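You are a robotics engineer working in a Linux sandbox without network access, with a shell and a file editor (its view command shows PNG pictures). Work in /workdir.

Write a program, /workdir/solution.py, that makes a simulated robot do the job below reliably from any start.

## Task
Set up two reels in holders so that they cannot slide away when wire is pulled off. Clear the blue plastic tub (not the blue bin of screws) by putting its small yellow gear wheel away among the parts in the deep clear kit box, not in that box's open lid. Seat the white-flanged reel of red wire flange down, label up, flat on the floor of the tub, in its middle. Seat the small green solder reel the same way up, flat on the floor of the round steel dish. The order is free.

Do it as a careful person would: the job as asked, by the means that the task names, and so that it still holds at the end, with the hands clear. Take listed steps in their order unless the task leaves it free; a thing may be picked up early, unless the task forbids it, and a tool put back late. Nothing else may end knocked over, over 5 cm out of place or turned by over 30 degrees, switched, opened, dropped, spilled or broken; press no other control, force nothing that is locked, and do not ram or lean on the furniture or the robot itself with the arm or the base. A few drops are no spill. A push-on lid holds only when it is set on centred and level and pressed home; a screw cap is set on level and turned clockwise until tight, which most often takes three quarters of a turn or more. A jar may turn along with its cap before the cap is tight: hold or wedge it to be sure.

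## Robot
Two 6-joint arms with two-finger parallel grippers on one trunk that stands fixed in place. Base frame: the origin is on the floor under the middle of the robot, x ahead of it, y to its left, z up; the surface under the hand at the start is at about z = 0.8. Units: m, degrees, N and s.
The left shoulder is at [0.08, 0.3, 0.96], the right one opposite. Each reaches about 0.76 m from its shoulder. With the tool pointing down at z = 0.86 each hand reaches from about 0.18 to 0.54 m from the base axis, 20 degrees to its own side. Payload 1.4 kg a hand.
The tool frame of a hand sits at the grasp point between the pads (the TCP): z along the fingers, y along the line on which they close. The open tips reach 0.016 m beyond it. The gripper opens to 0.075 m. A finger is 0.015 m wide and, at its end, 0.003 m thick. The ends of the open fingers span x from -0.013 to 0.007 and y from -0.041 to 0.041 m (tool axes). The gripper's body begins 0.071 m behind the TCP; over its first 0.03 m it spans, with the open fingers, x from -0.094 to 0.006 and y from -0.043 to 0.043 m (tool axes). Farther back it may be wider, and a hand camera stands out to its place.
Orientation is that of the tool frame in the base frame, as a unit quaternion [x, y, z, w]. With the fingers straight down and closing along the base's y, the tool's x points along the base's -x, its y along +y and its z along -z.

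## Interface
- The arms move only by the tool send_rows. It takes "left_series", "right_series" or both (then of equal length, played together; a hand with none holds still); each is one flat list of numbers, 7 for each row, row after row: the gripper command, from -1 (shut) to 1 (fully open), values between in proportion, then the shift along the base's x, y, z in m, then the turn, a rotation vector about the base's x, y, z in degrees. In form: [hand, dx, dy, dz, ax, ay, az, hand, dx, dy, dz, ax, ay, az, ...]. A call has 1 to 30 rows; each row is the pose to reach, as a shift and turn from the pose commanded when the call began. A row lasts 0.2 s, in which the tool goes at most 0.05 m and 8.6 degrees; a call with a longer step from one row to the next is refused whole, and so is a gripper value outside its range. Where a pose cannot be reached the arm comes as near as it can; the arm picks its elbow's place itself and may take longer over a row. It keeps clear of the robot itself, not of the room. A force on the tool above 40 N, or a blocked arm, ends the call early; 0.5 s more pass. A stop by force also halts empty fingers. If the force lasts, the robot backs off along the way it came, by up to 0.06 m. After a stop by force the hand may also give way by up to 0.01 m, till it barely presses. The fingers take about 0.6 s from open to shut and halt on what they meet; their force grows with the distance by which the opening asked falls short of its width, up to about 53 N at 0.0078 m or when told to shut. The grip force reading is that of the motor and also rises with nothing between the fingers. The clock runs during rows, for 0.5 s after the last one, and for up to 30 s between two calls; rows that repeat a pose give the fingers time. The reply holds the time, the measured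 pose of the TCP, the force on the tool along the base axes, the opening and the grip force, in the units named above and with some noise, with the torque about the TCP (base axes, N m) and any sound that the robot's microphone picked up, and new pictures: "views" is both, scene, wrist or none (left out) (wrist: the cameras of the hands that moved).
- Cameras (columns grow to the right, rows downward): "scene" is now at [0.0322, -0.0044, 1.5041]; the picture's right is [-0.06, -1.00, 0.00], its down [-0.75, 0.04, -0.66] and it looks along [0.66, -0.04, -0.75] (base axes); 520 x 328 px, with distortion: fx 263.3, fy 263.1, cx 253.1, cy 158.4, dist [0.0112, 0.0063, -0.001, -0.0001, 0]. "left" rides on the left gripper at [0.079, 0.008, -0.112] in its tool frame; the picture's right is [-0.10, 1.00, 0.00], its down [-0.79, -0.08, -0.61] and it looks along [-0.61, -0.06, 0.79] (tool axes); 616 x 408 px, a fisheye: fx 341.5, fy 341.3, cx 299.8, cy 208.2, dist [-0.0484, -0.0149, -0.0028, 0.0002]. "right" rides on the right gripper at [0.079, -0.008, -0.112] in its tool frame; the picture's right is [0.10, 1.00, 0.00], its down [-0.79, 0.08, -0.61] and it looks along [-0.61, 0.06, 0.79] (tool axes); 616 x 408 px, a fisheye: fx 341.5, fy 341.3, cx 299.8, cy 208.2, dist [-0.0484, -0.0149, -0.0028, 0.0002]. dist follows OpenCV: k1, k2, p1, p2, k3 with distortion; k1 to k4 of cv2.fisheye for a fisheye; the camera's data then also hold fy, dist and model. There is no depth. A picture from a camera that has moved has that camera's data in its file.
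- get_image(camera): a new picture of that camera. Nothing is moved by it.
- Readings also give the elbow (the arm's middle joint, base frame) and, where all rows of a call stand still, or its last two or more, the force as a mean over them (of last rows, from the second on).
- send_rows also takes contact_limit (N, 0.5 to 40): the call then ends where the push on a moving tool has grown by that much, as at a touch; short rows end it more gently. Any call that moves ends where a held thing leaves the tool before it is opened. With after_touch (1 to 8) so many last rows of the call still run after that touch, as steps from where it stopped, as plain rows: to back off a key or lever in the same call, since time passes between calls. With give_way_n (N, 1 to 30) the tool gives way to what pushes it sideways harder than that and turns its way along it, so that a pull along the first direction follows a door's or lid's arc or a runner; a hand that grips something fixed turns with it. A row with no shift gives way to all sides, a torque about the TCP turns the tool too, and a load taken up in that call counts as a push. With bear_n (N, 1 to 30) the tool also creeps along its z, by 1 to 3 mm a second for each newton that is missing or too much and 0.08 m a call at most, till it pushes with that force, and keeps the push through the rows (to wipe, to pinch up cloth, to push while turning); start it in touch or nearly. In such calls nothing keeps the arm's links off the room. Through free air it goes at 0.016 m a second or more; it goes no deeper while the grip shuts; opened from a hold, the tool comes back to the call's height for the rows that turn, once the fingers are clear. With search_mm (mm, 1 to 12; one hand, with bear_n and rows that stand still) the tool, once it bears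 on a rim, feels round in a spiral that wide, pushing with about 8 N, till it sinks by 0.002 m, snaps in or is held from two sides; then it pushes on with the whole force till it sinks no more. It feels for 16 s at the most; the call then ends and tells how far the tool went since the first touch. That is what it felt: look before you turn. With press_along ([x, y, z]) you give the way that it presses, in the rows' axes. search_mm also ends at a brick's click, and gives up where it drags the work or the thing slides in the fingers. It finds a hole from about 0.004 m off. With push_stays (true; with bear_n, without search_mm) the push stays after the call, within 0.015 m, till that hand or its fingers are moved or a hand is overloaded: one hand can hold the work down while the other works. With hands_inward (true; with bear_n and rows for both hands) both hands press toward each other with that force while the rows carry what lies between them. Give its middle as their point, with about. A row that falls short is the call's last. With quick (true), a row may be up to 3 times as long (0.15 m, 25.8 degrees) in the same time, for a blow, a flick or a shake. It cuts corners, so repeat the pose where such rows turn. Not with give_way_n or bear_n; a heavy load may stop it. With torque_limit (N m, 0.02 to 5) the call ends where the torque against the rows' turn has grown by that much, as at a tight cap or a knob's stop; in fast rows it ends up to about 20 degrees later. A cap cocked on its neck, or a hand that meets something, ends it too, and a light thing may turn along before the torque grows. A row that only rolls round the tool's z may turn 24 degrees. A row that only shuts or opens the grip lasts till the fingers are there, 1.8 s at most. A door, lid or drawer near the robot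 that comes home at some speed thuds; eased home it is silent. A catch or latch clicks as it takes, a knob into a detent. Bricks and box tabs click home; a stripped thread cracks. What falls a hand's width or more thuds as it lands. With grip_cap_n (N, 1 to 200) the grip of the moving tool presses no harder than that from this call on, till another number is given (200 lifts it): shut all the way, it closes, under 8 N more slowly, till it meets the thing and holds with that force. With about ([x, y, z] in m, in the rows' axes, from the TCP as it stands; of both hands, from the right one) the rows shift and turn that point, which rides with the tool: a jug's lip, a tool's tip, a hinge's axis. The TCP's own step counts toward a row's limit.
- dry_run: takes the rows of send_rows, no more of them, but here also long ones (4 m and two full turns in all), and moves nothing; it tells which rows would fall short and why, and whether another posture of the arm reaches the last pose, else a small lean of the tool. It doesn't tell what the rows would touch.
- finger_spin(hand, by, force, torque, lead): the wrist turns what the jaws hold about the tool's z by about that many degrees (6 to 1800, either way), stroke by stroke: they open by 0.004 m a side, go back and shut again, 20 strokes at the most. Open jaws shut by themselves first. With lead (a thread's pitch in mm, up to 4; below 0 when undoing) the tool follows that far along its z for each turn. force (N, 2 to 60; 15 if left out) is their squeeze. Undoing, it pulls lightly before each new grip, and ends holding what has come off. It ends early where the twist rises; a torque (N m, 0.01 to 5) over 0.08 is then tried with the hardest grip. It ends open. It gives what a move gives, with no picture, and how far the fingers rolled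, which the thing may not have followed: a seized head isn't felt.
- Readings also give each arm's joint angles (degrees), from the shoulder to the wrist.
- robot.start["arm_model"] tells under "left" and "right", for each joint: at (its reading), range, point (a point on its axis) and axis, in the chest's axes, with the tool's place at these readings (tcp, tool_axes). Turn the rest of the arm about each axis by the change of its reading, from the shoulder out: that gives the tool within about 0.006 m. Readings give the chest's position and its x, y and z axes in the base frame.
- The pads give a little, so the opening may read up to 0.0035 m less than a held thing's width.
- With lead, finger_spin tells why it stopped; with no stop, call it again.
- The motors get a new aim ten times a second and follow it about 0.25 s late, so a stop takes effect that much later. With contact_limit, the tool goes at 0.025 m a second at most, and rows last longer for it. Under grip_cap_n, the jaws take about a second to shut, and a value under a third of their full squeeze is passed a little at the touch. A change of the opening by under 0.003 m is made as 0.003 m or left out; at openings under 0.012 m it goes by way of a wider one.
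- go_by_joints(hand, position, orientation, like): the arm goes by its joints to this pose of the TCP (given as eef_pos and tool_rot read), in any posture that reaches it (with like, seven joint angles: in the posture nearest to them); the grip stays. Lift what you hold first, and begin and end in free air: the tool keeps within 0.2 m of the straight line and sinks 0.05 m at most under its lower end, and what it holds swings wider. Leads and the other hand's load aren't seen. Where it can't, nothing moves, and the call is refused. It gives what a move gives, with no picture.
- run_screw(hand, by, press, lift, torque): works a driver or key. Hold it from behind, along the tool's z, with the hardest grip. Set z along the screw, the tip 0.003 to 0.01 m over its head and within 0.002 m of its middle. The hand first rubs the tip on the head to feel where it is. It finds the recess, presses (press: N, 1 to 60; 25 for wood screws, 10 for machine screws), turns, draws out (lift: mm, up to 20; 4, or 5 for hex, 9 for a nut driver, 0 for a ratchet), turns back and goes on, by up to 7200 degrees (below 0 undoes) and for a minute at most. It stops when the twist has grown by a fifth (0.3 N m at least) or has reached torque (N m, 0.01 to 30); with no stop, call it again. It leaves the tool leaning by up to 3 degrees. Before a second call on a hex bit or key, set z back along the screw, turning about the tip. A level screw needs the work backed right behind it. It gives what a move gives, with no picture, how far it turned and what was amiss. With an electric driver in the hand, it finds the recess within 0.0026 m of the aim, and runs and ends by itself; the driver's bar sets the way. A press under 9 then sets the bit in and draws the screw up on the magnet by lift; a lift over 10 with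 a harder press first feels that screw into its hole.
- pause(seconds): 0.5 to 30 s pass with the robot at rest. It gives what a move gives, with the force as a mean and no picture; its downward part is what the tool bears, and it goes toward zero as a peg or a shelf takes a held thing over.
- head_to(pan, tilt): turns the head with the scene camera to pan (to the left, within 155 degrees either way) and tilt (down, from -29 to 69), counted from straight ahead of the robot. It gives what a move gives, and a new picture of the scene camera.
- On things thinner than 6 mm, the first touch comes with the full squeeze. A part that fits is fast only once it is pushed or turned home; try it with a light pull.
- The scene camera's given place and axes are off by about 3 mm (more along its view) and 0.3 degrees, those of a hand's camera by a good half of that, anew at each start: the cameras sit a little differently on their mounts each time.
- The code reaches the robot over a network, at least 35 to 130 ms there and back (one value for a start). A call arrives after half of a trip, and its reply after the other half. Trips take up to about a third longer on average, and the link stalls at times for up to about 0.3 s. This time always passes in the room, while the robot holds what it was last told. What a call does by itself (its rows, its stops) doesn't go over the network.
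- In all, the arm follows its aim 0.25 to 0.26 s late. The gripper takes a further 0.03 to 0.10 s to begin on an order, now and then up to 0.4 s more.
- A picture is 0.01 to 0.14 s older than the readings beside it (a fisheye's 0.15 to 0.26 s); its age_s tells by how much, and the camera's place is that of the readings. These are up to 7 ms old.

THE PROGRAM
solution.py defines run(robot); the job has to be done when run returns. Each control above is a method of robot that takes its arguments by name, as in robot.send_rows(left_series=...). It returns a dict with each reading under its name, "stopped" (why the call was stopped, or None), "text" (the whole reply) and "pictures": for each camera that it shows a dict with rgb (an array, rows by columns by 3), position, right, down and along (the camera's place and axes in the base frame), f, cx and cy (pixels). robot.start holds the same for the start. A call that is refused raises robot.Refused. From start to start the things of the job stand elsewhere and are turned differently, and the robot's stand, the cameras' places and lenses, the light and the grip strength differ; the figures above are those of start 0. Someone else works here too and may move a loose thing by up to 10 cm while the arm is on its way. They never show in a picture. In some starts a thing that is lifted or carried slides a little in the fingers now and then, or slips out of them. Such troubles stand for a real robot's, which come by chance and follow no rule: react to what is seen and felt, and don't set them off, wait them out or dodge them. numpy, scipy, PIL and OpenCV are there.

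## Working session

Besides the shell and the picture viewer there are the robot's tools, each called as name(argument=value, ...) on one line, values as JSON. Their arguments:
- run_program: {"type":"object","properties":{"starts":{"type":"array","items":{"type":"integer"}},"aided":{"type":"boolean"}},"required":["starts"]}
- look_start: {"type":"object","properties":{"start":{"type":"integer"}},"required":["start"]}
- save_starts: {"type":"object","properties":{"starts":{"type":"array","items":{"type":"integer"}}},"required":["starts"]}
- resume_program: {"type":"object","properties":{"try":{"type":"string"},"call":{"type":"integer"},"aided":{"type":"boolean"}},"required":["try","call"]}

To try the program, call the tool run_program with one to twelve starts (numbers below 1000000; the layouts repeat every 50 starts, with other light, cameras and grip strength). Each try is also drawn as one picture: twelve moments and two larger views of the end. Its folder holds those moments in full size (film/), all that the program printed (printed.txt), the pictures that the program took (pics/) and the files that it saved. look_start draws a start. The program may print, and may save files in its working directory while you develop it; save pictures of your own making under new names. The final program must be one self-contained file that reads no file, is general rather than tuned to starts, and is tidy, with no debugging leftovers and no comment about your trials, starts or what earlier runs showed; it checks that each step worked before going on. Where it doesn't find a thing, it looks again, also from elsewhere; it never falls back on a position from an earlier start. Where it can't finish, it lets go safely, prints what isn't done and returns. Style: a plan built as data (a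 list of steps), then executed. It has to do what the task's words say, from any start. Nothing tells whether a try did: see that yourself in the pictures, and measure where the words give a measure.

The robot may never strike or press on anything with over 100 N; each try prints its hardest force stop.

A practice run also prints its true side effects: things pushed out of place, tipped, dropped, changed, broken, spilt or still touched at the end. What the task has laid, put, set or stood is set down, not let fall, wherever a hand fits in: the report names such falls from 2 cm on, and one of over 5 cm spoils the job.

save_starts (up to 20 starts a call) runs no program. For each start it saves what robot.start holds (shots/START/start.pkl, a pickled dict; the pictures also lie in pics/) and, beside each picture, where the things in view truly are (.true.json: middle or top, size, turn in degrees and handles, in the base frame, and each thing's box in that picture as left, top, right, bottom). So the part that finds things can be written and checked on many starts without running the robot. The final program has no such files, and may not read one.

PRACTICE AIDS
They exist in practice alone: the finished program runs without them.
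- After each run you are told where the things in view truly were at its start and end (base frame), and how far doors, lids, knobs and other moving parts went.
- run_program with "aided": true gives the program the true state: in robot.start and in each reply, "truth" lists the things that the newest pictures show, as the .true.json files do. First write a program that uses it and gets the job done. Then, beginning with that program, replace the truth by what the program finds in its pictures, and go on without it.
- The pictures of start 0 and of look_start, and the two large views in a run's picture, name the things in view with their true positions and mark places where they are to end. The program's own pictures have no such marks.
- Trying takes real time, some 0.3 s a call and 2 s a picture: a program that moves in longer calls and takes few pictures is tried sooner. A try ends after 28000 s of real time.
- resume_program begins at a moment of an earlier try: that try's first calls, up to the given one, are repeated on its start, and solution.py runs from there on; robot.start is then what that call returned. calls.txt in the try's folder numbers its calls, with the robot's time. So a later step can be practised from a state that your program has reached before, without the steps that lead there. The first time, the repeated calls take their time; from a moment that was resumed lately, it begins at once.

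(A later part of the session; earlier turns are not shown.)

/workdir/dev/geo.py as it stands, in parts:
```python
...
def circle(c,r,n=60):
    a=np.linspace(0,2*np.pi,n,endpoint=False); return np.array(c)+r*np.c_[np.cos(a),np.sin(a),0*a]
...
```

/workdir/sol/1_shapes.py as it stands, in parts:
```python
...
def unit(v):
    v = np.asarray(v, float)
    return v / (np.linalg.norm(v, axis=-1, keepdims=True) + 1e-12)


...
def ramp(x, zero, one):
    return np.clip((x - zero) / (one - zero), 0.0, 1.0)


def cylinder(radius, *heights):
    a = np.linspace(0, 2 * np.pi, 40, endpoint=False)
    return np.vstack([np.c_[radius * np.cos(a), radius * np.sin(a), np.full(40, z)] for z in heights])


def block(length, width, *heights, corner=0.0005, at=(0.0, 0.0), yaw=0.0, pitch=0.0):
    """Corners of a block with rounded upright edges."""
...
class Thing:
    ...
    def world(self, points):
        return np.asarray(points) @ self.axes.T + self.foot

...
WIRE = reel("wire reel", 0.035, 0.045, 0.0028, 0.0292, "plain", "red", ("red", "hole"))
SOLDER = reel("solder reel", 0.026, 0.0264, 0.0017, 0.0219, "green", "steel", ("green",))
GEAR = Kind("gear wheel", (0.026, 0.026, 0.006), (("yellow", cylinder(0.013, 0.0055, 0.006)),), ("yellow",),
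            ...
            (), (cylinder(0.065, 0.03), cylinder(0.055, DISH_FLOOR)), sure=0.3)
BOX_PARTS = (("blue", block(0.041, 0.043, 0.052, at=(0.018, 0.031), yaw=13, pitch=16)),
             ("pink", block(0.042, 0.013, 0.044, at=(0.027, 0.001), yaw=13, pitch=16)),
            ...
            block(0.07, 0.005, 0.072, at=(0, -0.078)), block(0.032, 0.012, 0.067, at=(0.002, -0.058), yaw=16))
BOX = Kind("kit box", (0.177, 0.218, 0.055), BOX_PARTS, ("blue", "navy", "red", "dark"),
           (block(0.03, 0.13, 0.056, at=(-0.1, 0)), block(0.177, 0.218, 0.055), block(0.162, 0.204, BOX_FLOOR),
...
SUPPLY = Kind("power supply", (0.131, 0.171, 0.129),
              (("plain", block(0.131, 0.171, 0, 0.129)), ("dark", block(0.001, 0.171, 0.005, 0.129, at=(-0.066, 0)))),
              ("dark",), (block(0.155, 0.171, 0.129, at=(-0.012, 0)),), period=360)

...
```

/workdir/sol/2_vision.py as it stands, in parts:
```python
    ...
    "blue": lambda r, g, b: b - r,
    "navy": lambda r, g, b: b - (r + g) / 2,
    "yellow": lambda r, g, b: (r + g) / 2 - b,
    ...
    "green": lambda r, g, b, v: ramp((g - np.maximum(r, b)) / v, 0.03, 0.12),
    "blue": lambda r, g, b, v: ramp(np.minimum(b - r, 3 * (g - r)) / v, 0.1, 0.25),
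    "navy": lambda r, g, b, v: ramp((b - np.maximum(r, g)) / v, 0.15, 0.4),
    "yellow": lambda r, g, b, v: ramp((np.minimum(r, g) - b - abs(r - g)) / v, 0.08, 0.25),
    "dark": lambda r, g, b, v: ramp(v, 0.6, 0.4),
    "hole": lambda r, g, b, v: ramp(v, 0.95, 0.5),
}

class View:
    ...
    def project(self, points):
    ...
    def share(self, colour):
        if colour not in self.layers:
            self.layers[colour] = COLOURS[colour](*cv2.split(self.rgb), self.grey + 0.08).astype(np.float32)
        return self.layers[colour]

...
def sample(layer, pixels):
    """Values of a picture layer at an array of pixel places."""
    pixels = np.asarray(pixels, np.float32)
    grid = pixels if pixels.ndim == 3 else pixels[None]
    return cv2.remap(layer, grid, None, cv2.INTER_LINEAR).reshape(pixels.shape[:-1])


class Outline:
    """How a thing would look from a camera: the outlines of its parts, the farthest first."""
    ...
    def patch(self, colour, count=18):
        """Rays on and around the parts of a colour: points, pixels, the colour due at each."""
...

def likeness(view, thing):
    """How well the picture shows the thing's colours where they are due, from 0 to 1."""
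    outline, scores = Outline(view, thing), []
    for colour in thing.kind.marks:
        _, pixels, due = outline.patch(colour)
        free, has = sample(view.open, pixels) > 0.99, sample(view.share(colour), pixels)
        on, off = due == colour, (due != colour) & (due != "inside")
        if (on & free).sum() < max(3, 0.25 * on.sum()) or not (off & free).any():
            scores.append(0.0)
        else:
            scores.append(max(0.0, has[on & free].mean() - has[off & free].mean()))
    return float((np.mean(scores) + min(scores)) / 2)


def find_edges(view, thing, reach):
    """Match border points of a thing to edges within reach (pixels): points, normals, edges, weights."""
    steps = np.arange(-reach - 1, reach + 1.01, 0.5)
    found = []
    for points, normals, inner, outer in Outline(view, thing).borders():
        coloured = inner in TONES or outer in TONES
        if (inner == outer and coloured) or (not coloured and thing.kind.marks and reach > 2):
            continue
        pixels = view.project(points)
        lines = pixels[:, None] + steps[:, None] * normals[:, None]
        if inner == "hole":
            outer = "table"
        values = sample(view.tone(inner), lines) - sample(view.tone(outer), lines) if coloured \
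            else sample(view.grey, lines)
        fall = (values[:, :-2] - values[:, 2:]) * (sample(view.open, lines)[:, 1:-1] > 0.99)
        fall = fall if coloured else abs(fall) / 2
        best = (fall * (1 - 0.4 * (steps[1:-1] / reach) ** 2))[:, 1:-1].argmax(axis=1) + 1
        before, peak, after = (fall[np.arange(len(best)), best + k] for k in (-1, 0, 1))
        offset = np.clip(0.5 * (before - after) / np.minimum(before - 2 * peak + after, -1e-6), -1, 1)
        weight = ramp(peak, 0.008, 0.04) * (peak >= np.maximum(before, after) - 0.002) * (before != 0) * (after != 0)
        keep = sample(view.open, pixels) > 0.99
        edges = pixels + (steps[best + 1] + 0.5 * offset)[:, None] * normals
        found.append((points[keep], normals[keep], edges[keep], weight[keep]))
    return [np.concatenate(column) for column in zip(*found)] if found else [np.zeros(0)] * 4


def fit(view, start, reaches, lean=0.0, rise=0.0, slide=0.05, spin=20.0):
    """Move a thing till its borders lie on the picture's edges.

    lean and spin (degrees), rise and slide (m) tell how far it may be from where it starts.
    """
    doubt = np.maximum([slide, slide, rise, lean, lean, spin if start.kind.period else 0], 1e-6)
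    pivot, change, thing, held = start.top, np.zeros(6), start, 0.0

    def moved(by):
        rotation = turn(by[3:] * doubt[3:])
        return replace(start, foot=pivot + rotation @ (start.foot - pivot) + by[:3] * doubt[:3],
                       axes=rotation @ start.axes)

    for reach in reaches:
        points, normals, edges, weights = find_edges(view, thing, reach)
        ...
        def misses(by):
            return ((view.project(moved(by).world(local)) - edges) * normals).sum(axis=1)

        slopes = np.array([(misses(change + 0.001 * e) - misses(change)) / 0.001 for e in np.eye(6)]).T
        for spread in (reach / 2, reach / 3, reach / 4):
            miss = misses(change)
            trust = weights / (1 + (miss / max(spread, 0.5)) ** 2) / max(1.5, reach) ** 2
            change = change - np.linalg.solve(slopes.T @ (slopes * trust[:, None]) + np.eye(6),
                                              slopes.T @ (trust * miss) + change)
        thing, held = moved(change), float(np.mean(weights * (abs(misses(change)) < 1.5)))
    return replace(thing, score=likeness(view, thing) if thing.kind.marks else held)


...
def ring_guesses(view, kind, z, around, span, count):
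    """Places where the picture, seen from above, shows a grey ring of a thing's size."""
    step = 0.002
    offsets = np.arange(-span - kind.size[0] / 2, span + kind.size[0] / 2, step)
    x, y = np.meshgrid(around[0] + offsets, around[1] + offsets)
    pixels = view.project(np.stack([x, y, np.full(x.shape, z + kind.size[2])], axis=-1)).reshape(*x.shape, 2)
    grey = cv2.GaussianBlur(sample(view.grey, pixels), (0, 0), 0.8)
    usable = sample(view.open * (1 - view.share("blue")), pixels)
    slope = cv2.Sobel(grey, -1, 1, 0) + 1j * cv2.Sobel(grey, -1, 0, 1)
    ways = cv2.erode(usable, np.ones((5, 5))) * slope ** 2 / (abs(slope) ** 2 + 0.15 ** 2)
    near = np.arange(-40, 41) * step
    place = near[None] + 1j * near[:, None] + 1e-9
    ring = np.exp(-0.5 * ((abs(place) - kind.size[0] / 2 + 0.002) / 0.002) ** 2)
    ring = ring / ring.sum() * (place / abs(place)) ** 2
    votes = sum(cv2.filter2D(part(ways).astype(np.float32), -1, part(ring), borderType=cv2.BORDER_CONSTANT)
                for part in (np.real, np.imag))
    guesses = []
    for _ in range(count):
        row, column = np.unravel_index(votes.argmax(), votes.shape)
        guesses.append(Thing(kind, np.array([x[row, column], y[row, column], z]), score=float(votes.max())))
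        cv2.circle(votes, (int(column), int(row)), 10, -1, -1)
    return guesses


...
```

View /workdir/tmp/m.png

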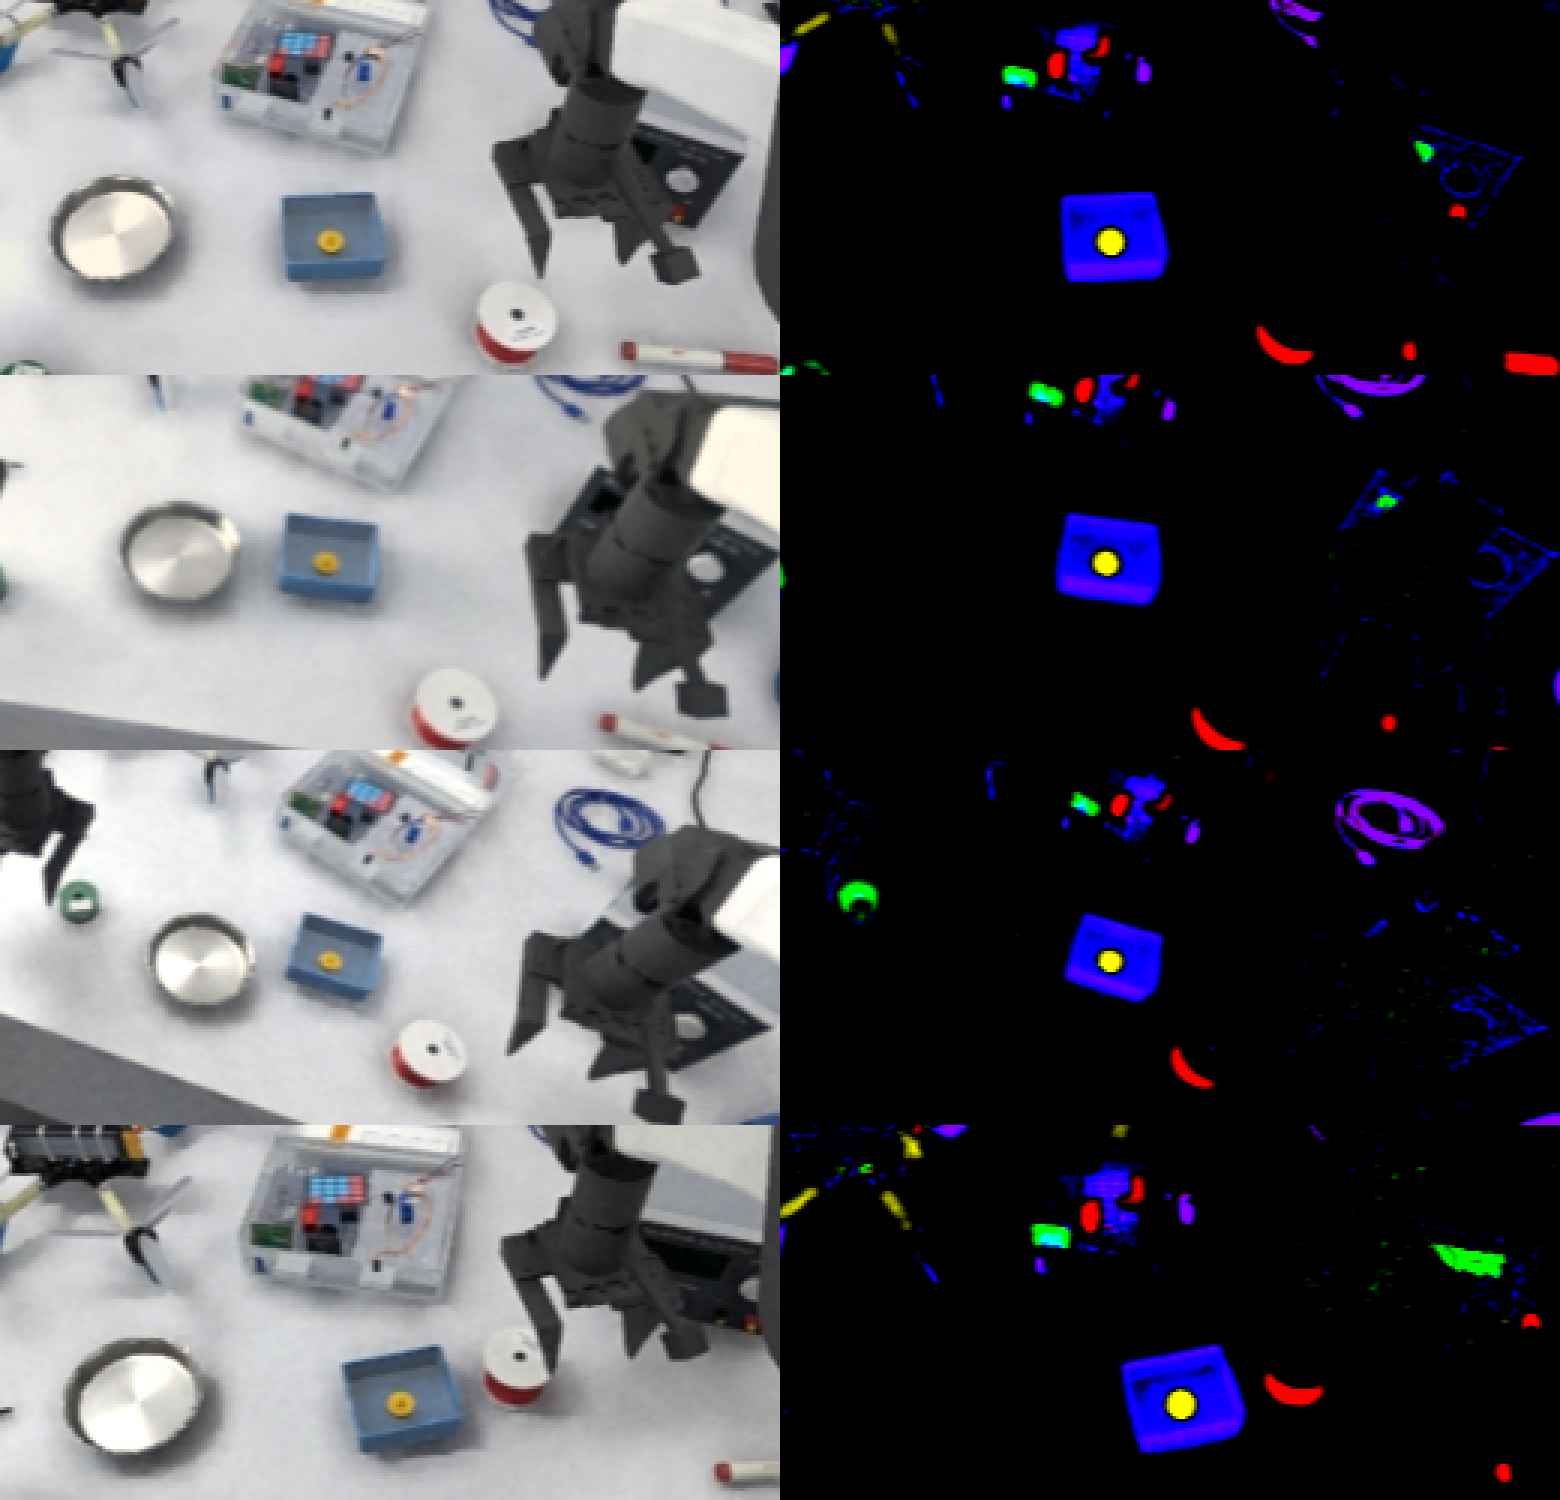

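```bash
cd /workdir; python3 - <<'E'
s=open('sol/1_shapes.py').read()
s=s.replace('"green", "steel", ("green",))','"green", "steel", ("green", "hole"))')
s=s.replace('BOX_PARTS = (("blue",','BOX_PARTS = (("sky",').replace('("blue", "navy", "red", "dark")','("sky", "navy", "red", "dark")')
s=s.replace('''(("plain", block(0.131, 0.171, 0, 0.129)), ("dark", block(0.001, 0.171, 0.005, 0.129, at=(-0.066, 0)))),
              ("dark",), (block(0.155, 0.171, 0.129, at=(-0.012, 0)),)''','''(("plain", block(0.1, 0.171, 0, 0.129)), ("dark", block(0.001, 0.171, 0.002, 0.129, at=(-0.0505, 0)))),
              ("dark",), (block(0.14, 0.175, 0.129, at=(-0.002, 0)),)''')
open('sol/1_shapes.py','w').write(s)
s=open('sol/2_vision.py').read()
s=s.replace('''    "navy": lambda r, g, b: b''','''    "sky": lambda r, g, b: (g + b) / 2 - r,
    "navy": lambda r, g, b: b''')
s=s.replace('''ramp(np.minimum(b - r, 3 * (g - r)) / v, 0.1, 0.25),
''','''ramp(np.minimum(b - r, 3 * (g - r)) / v, 0.1, 0.25) * ramp((b - g) / v, 0.55, 0.4),
    "sky": lambda r, g, b, v: ramp(np.minimum(g - r, 2 * (b - g)), 0.1, 0.2),
''')
s=s.replace('''    "hole": lambda r, g, b, v: ramp(v, 0.95, 0.5),
''','')
a=s.index('def likeness'); b=s.index('def find_edges')
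s=s[:a]+'''def likeness(view, thing):
    """How well the picture shows the thing's colours where they are due, from 0 to 1."""
    outline, scores = Outline(view, thing), []
    for colour in thing.kind.marks:
        _, pixels, due = outline.patch(colour)
        free = sample(view.open, pixels) > 0.99
        on, off = free & (due == colour), free & (due != colour) & (due != "inside")
        if on.sum() < max(3, 0.25 * (due == colour).sum()) or not off.any():
            if not scores:
                return 0.0
        elif colour == "hole":
            grey = sample(view.grey, pixels)
            scores.append(ramp(grey[on].mean() / (grey[off].mean() + 0.01), 1.0, 0.55))
        else:
            has = sample(view.share(colour), pixels)
            scores.append(max(0.0, has[on].mean() - has[off].mean()))
    return float((np.mean(scores) + 2 * min(scores)) / 3)


def ringness(view, thing):
    """How well a ring of edges in the picture runs along the thing's rim, from 0 to 1."""
    radii = thing.kind.size[0] / 2 * np.linspace(0.94, 1.02, 5)
    pixels = np.array([view.project(thing.world(cylinder(r, thing.kind.size[2]))) for r in radii])
    along = unit(np.roll(pixels, 1, axis=1) - np.roll(pixels, -1, axis=1))
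    across = np.stack([along[..., 1], -along[..., 0]], axis=-1)
    crossing, running = (abs(sample(view.grey, pixels + way) - sample(view.grey, pixels - way))
                         for way in (across, along))
    clear = ramp((crossing - running).mean(axis=0), 0.01, 0.05) * (1 - sample(view.share("navy"), pixels[2]))
    free = sample(view.open, pixels).min(axis=0) > 0.99
    return float(clear[free].sum() / max(free.sum(), 16))


'''+s[b:]
s=s.replace('''        thing, held = moved(change), float(np.mean(weights * (abs(misses(change)) < 1.5)))
    return replace(thing, score=likeness(view, thing) if thing.kind.marks else held)''','''        thing = moved(change)
    return replace(thing, score=(likeness if thing.kind.marks else ringness)(view, thing))''')
s=s.replace('pivot, change, thing, held = start.top, np.zeros(6), start, 0.0','pivot, change, thing = start.top, np.zeros(6), start')
s=s.replace('cv2.circle(votes, (int(column), int(row)), 10, -1, -1)','cv2.circle(votes, (int(column), int(row)), 25, -1, -1)')
s=s.replace('view.open * (1 - view.share("blue"))','view.open * (1 - view.share("navy"))')
open('sol/2_vision.py','w').write(s)
E
python3 dev/t_scene.py | cut -c1-400
```

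```text
wire reel 44 mean [ 2.5  1.1  0.  80.6] sd [4.2 2.9 0.  5.7] max [12.6  7.7  0.  90.5] score pct [65.7 73.7 81.8] t 0.07
   bad [] 
   false [(0.59, 25, [0.39, -0.41]), (0.58, 10, [0.39, -0.41]), (0.57, 34, [0.4, -0.41])]
solder reel 40 mean [ 2.2  2.2  0.  65.2] sd [4.6 3.7 0.  5. ] max [11.5  8.3  0.  74.1] score pct [50.9 59.9 65.4] t 0.05
   bad [(2, None), (10, None), ('start2', None)] 
   false [(0.6, 33, [0.53, -0.48]), (0.53, 4, [0.59, -0.48]), (0.53, 25, [0.65, -0.34])]
gear wheel 44 mean [ 1.7  1.7  0.  86.4] sd [4.5 2.9 0.  1.8] max [13.1  7.4  0.  88.5] score pct [80.2 84.8 86.8] t 0.02
   bad [] 
   false [(0.68, 5, [0.9, 0.2]), (0.54, 24, [0.91, 0.16]), (0.51, 14, [0.93, 0.15])]
plastic cell tub 44 mean [ 3.3  1.2  0.2 89.7] sd [4.7 3.  0.5 3.4] max [14.7  8.3  1.  96. ] score pct [79.4 85.7 90.1] t 0.24
   bad [] 
   false [(0.45, 'start9', [0.45, -0.51]), (0.43, 'start1', [0.41, -0.56]), (0.39, 38, [0.46, -0.5])]
steel parts dish 42 mean [ 3.1  1.9  0.  92.7] sd [4.3 3.4 0.  3.7] max [ 13.4   8.6   0.  100. ] score pct [80.  89.6 92.5] t 0.09
   bad [] 
   false [(0.9, 3, [0.47, -0.07]), (0.87, 10, [0.51, -0.03]), (0.86, 16, [0.56, 0.13])]
deep kit box 44 mean [ 5.6  0.7 -1.  56.6] sd [5.9 3.3 0.4 5.6] max [18.5  9.   2.  72.2] score pct [41.6 50.  57.3] t 0.53
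   bad [] 
   false [(0.07, 25, [0.95, 0.17]), (0.06, 2, [0.96, 0.12]), (0.06, 12, [0.91, 0.12])]
bench power supply 9 mean [ 4.6  0.1 -0.6 65.6] sd [ 8.4 12.2 12.3 11.9] max [15.1 19.5 18.7 87.8] score pct [48.7 54.4 62.4] t 0.73
   bad [(0, None), (1, None), (2, None), (3, None), (4, None), (5, 0.57), (6, None), (7, None), (8, None), (9, None), (10, None), (11, None), (12, None), (13, None), (14, 0.59), (15, None), (16, None), (17, None), (18, None), (20, None), (21, None), (22, None), (23, None), (24, 0.49), (25, None), (26, 0.56), (27, None), (28, None), (29, None), (30, 0.62), (31, None), (32, None), (33, None), (34, N
   false [(0.87, 30, [0.68, 0.72]), (0.78, 1, [0.4, 0.62]), (0.77, 23, [0.37, 0.62])]
```

```bash
cd /workdir && cat sol/1_shapes.py
```

```text
"""Clear the gear wheel out of the tub and seat two reels in their holders.

Things are found by fitting simple coloured shapes to the pictures: roughly
with the head camera, then exactly, relative to the fingers, with the camera
of the hand that works. The job itself is the list PLAN at the end.
"""
from dataclasses import dataclass, field, replace

import cv2
import numpy as np
from scipy.spatial.transform import Rotation

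TABLE = 0.8
UP = np.array([0.0, 0.0, 1.0])


# ------------------------------------------------------------------ geometry

def unit(v):
    v = np.asarray(v, float)
    return v / (np.linalg.norm(v, axis=-1, keepdims=True) + 1e-12)


def turn(vector):
    """Rotation matrix of a rotation vector in degrees."""
    return Rotation.from_rotvec(vector, degrees=True).as_matrix()


def turn_between(a, b):
    """Rotation vector (degrees) that takes orientation a to b."""
    return Rotation.from_matrix(b @ a.T).as_rotvec(degrees=True)


def swing(a, b):
    """The least rotation that takes direction a to direction b."""
    axis = np.cross(a, b)
    return turn(unit(axis) * np.degrees(np.arctan2(np.linalg.norm(axis), np.dot(a, b))))


def apart(a, b):
    """Distance of two places, seen from above."""
    return float(np.hypot(a[0] - b[0], a[1] - b[1]))


def at_height(place, z):
    return np.array([place[0], place[1], z])


def ramp(x, zero, one):
    return np.clip((x - zero) / (one - zero), 0.0, 1.0)


def cylinder(radius, *heights):
    a = np.linspace(0, 2 * np.pi, 40, endpoint=False)
    return np.vstack([np.c_[radius * np.cos(a), radius * np.sin(a), np.full(40, z)] for z in heights])


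def block(length, width, *heights, corner=0.0005, at=(0.0, 0.0), yaw=0.0, pitch=0.0):
    """Corners of a block with rounded upright edges."""
    a = np.radians([quarter + k for quarter in (0, 90, 180, 270) for k in (1, 30, 60, 89)])
    way = np.c_[np.cos(a), np.sin(a)]
    outline = np.sign(way) * [length / 2 - corner, width / 2 - corner] + corner * way
    middle = np.mean(heights)
    points = np.vstack([np.c_[outline, np.full(16, z - middle)] for z in heights])
    return points @ (turn(UP * yaw) @ turn([pitch, 0, 0])).T + [at[0], at[1], middle]


# -------------------------------------------------------------------- things

@dataclass(frozen=True, eq=False)
class Kind:
    """The shape of a thing, with its foot at the origin."""
    name: str
    size: tuple             # length, width, height
    parts: tuple            # what is seen of it: convex parts as (colour, points)
    marks: tuple = ()       # colours to know it by; the first is searched for
    solids: tuple = ()      # what a hand may hit: convex plateaus, the later on or within the earlier
    period: float = 0.0     # turn after which it looks the same; 0 for a round thing
    sure: float = 0.4       # least score at which it counts as seen


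@dataclass
class Thing:
    """A thing of some kind at some place."""
    kind: Kind
    foot: np.ndarray
    axes: np.ndarray = field(default_factory=lambda: np.eye(3))
    score: float = 0.0

    def world(self, points):
        return np.asarray(points) @ self.axes.T + self.foot

    def local(self, points):
        return (np.asarray(points) - self.foot) @ self.axes

    @property
    def up(self):
        return self.axes[:, 2]

    @property
    def top(self):
        return self.world([0, 0, self.kind.size[2]])

    @property
    def middle(self):
        return self.world([0, 0, self.kind.size[2] / 2])

    @property
    def lean(self):
        return float(np.degrees(np.arccos(np.clip(self.up[2], -1, 1))))


def reel(name, radius, height, thick, wound, flange, wire, marks):
    parts = (("hole", cylinder(0.0057, -0.0002)),
             (flange, cylinder(radius, 0, thick)),
             (wire, cylinder(wound, thick, height - thick)),
             (flange, cylinder(radius, height - thick, height)),
             ("hole", cylinder(0.0057, height + 0.0002)))
    return Kind(name, (2 * radius, 2 * radius, height), parts, marks, (cylinder(radius, 0, height),))


TUB_FLOOR, DISH_FLOOR, BOX_FLOOR = 0.004, 0.014, 0.038
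WIRE = reel("wire reel", 0.035, 0.045, 0.0028, 0.0292, "plain", "red", ("red", "hole"))
SOLDER = reel("solder reel", 0.026, 0.0264, 0.0017, 0.0219, "green", "steel", ("green", "hole"))
GEAR = Kind("gear wheel", (0.026, 0.026, 0.006), (("yellow", cylinder(0.013, 0.0055, 0.006)),), ("yellow",),
            (cylinder(0.013, 0, 0.01),))
TUB = Kind("tub", (0.084, 0.1, 0.036),
           (("blue", np.vstack([block(0.0804, 0.0964, 0, corner=0.0065), block(0.084, 0.1, 0.034, 0.036, corner=0.0065)])),
            ("inside", block(0.0762, 0.0922, 0.0361, corner=0.005))),
           ("blue",), (block(0.084, 0.1, 0.036, corner=0.0065), block(0.077, 0.093, TUB_FLOOR, corner=0.004)), period=180)
DISH = Kind("dish", (0.129, 0.129, 0.03),
            (("steel", np.vstack([cylinder(0.056, 0.012), cylinder(0.0645, 0.029)])), ("steel", cylinder(0.063, 0.03))),
            (), (cylinder(0.065, 0.03), cylinder(0.055, DISH_FLOOR)), sure=0.3)
BOX_PARTS = (("sky", block(0.041, 0.043, 0.052, at=(0.018, 0.031), yaw=13, pitch=16)),
             ("pink", block(0.042, 0.013, 0.044, at=(0.027, 0.001), yaw=13, pitch=16)),
             ("navy", block(0.023, 0.012, 0.038, 0.058, at=(0.002, -0.058), yaw=16)),
             ("red", block(0.028, 0.015, 0.038, 0.053, at=(-0.023, 0.042), yaw=10)),
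             ("dark", block(0.016, 0.019, 0.038, 0.055, at=(-0.011, 0.003), yaw=13)),
             ("dark", block(0.004, 0.036, 0.038, 0.065, at=(-0.068, 0.017))),
             ("dark", block(0.02, 0.022, 0.04, 0.062, at=(-0.054, 0.017), corner=0.004)),
             ("dark", block(0.014, 0.008, 0.0555, 0.0585, at=(-0.089, -0.041), yaw=10)),
             ("green", block(0.004, 0.044, 0.035, 0.061, at=(-0.066, 0.076))))
BOX_LEAD = (block(0.008, 0.03, 0.06, at=(-0.07, -0.05)), block(0.035, 0.005, 0.063, at=(-0.05, -0.071), yaw=-22),
            block(0.07, 0.005, 0.072, at=(0, -0.078)), block(0.032, 0.012, 0.067, at=(0.002, -0.058), yaw=16))
BOX = Kind("kit box", (0.177, 0.218, 0.055), BOX_PARTS, ("sky", "navy", "red", "dark"),
           (block(0.03, 0.13, 0.056, at=(-0.1, 0)), block(0.177, 0.218, 0.055), block(0.162, 0.204, BOX_FLOOR),
            block(0.17, 0.218, 0.055, at=(0.175, 0)), *(points for _, points in BOX_PARTS), *BOX_LEAD),
           period=360, sure=0.25)
SUPPLY = Kind("power supply", (0.131, 0.171, 0.129),
              (("plain", block(0.1, 0.171, 0, 0.129)), ("dark", block(0.001, 0.171, 0.002, 0.129, at=(-0.0505, 0)))),
              ("dark",), (block(0.14, 0.175, 0.129, at=(-0.002, 0)),), period=360)


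def finger_tips(gap):
    """The ends of both fingers, in the tool's axes."""
    tip = np.array([[0.0055, 0, 0.016], [-0.005, 0, 0.016], [0.0055, 0.003, 0.016], [-0.005, 0.003, 0.016],
                    [-0.018, 0, -0.001], [0.006, 0, -0.001], [0.006, 0.008, -0.001]]) + [0, gap / 2, 0]
    return Kind("fingers", (0.02, gap, 0.016), (("dark", tip), ("dark", tip * [1, -1, 1])), ("dark",))


def hand_parts(gap):
    """Convex parts that together cover what a hand's camera sees of the hand."""
    tip = finger_tips(gap).parts[0][1]
    root = np.array([[x, gap / 2 + y, -0.055] for x in (-0.075, 0.006) for y in (0, 0.034)])
    finger = np.vstack([tip[4:], root])
    body = block(0.1, 0.15, -0.1, -0.052, at=(-0.044, 0))
    return [tip, finger, tip * [1, -1, 1], finger * [1, -1, 1], body]
```

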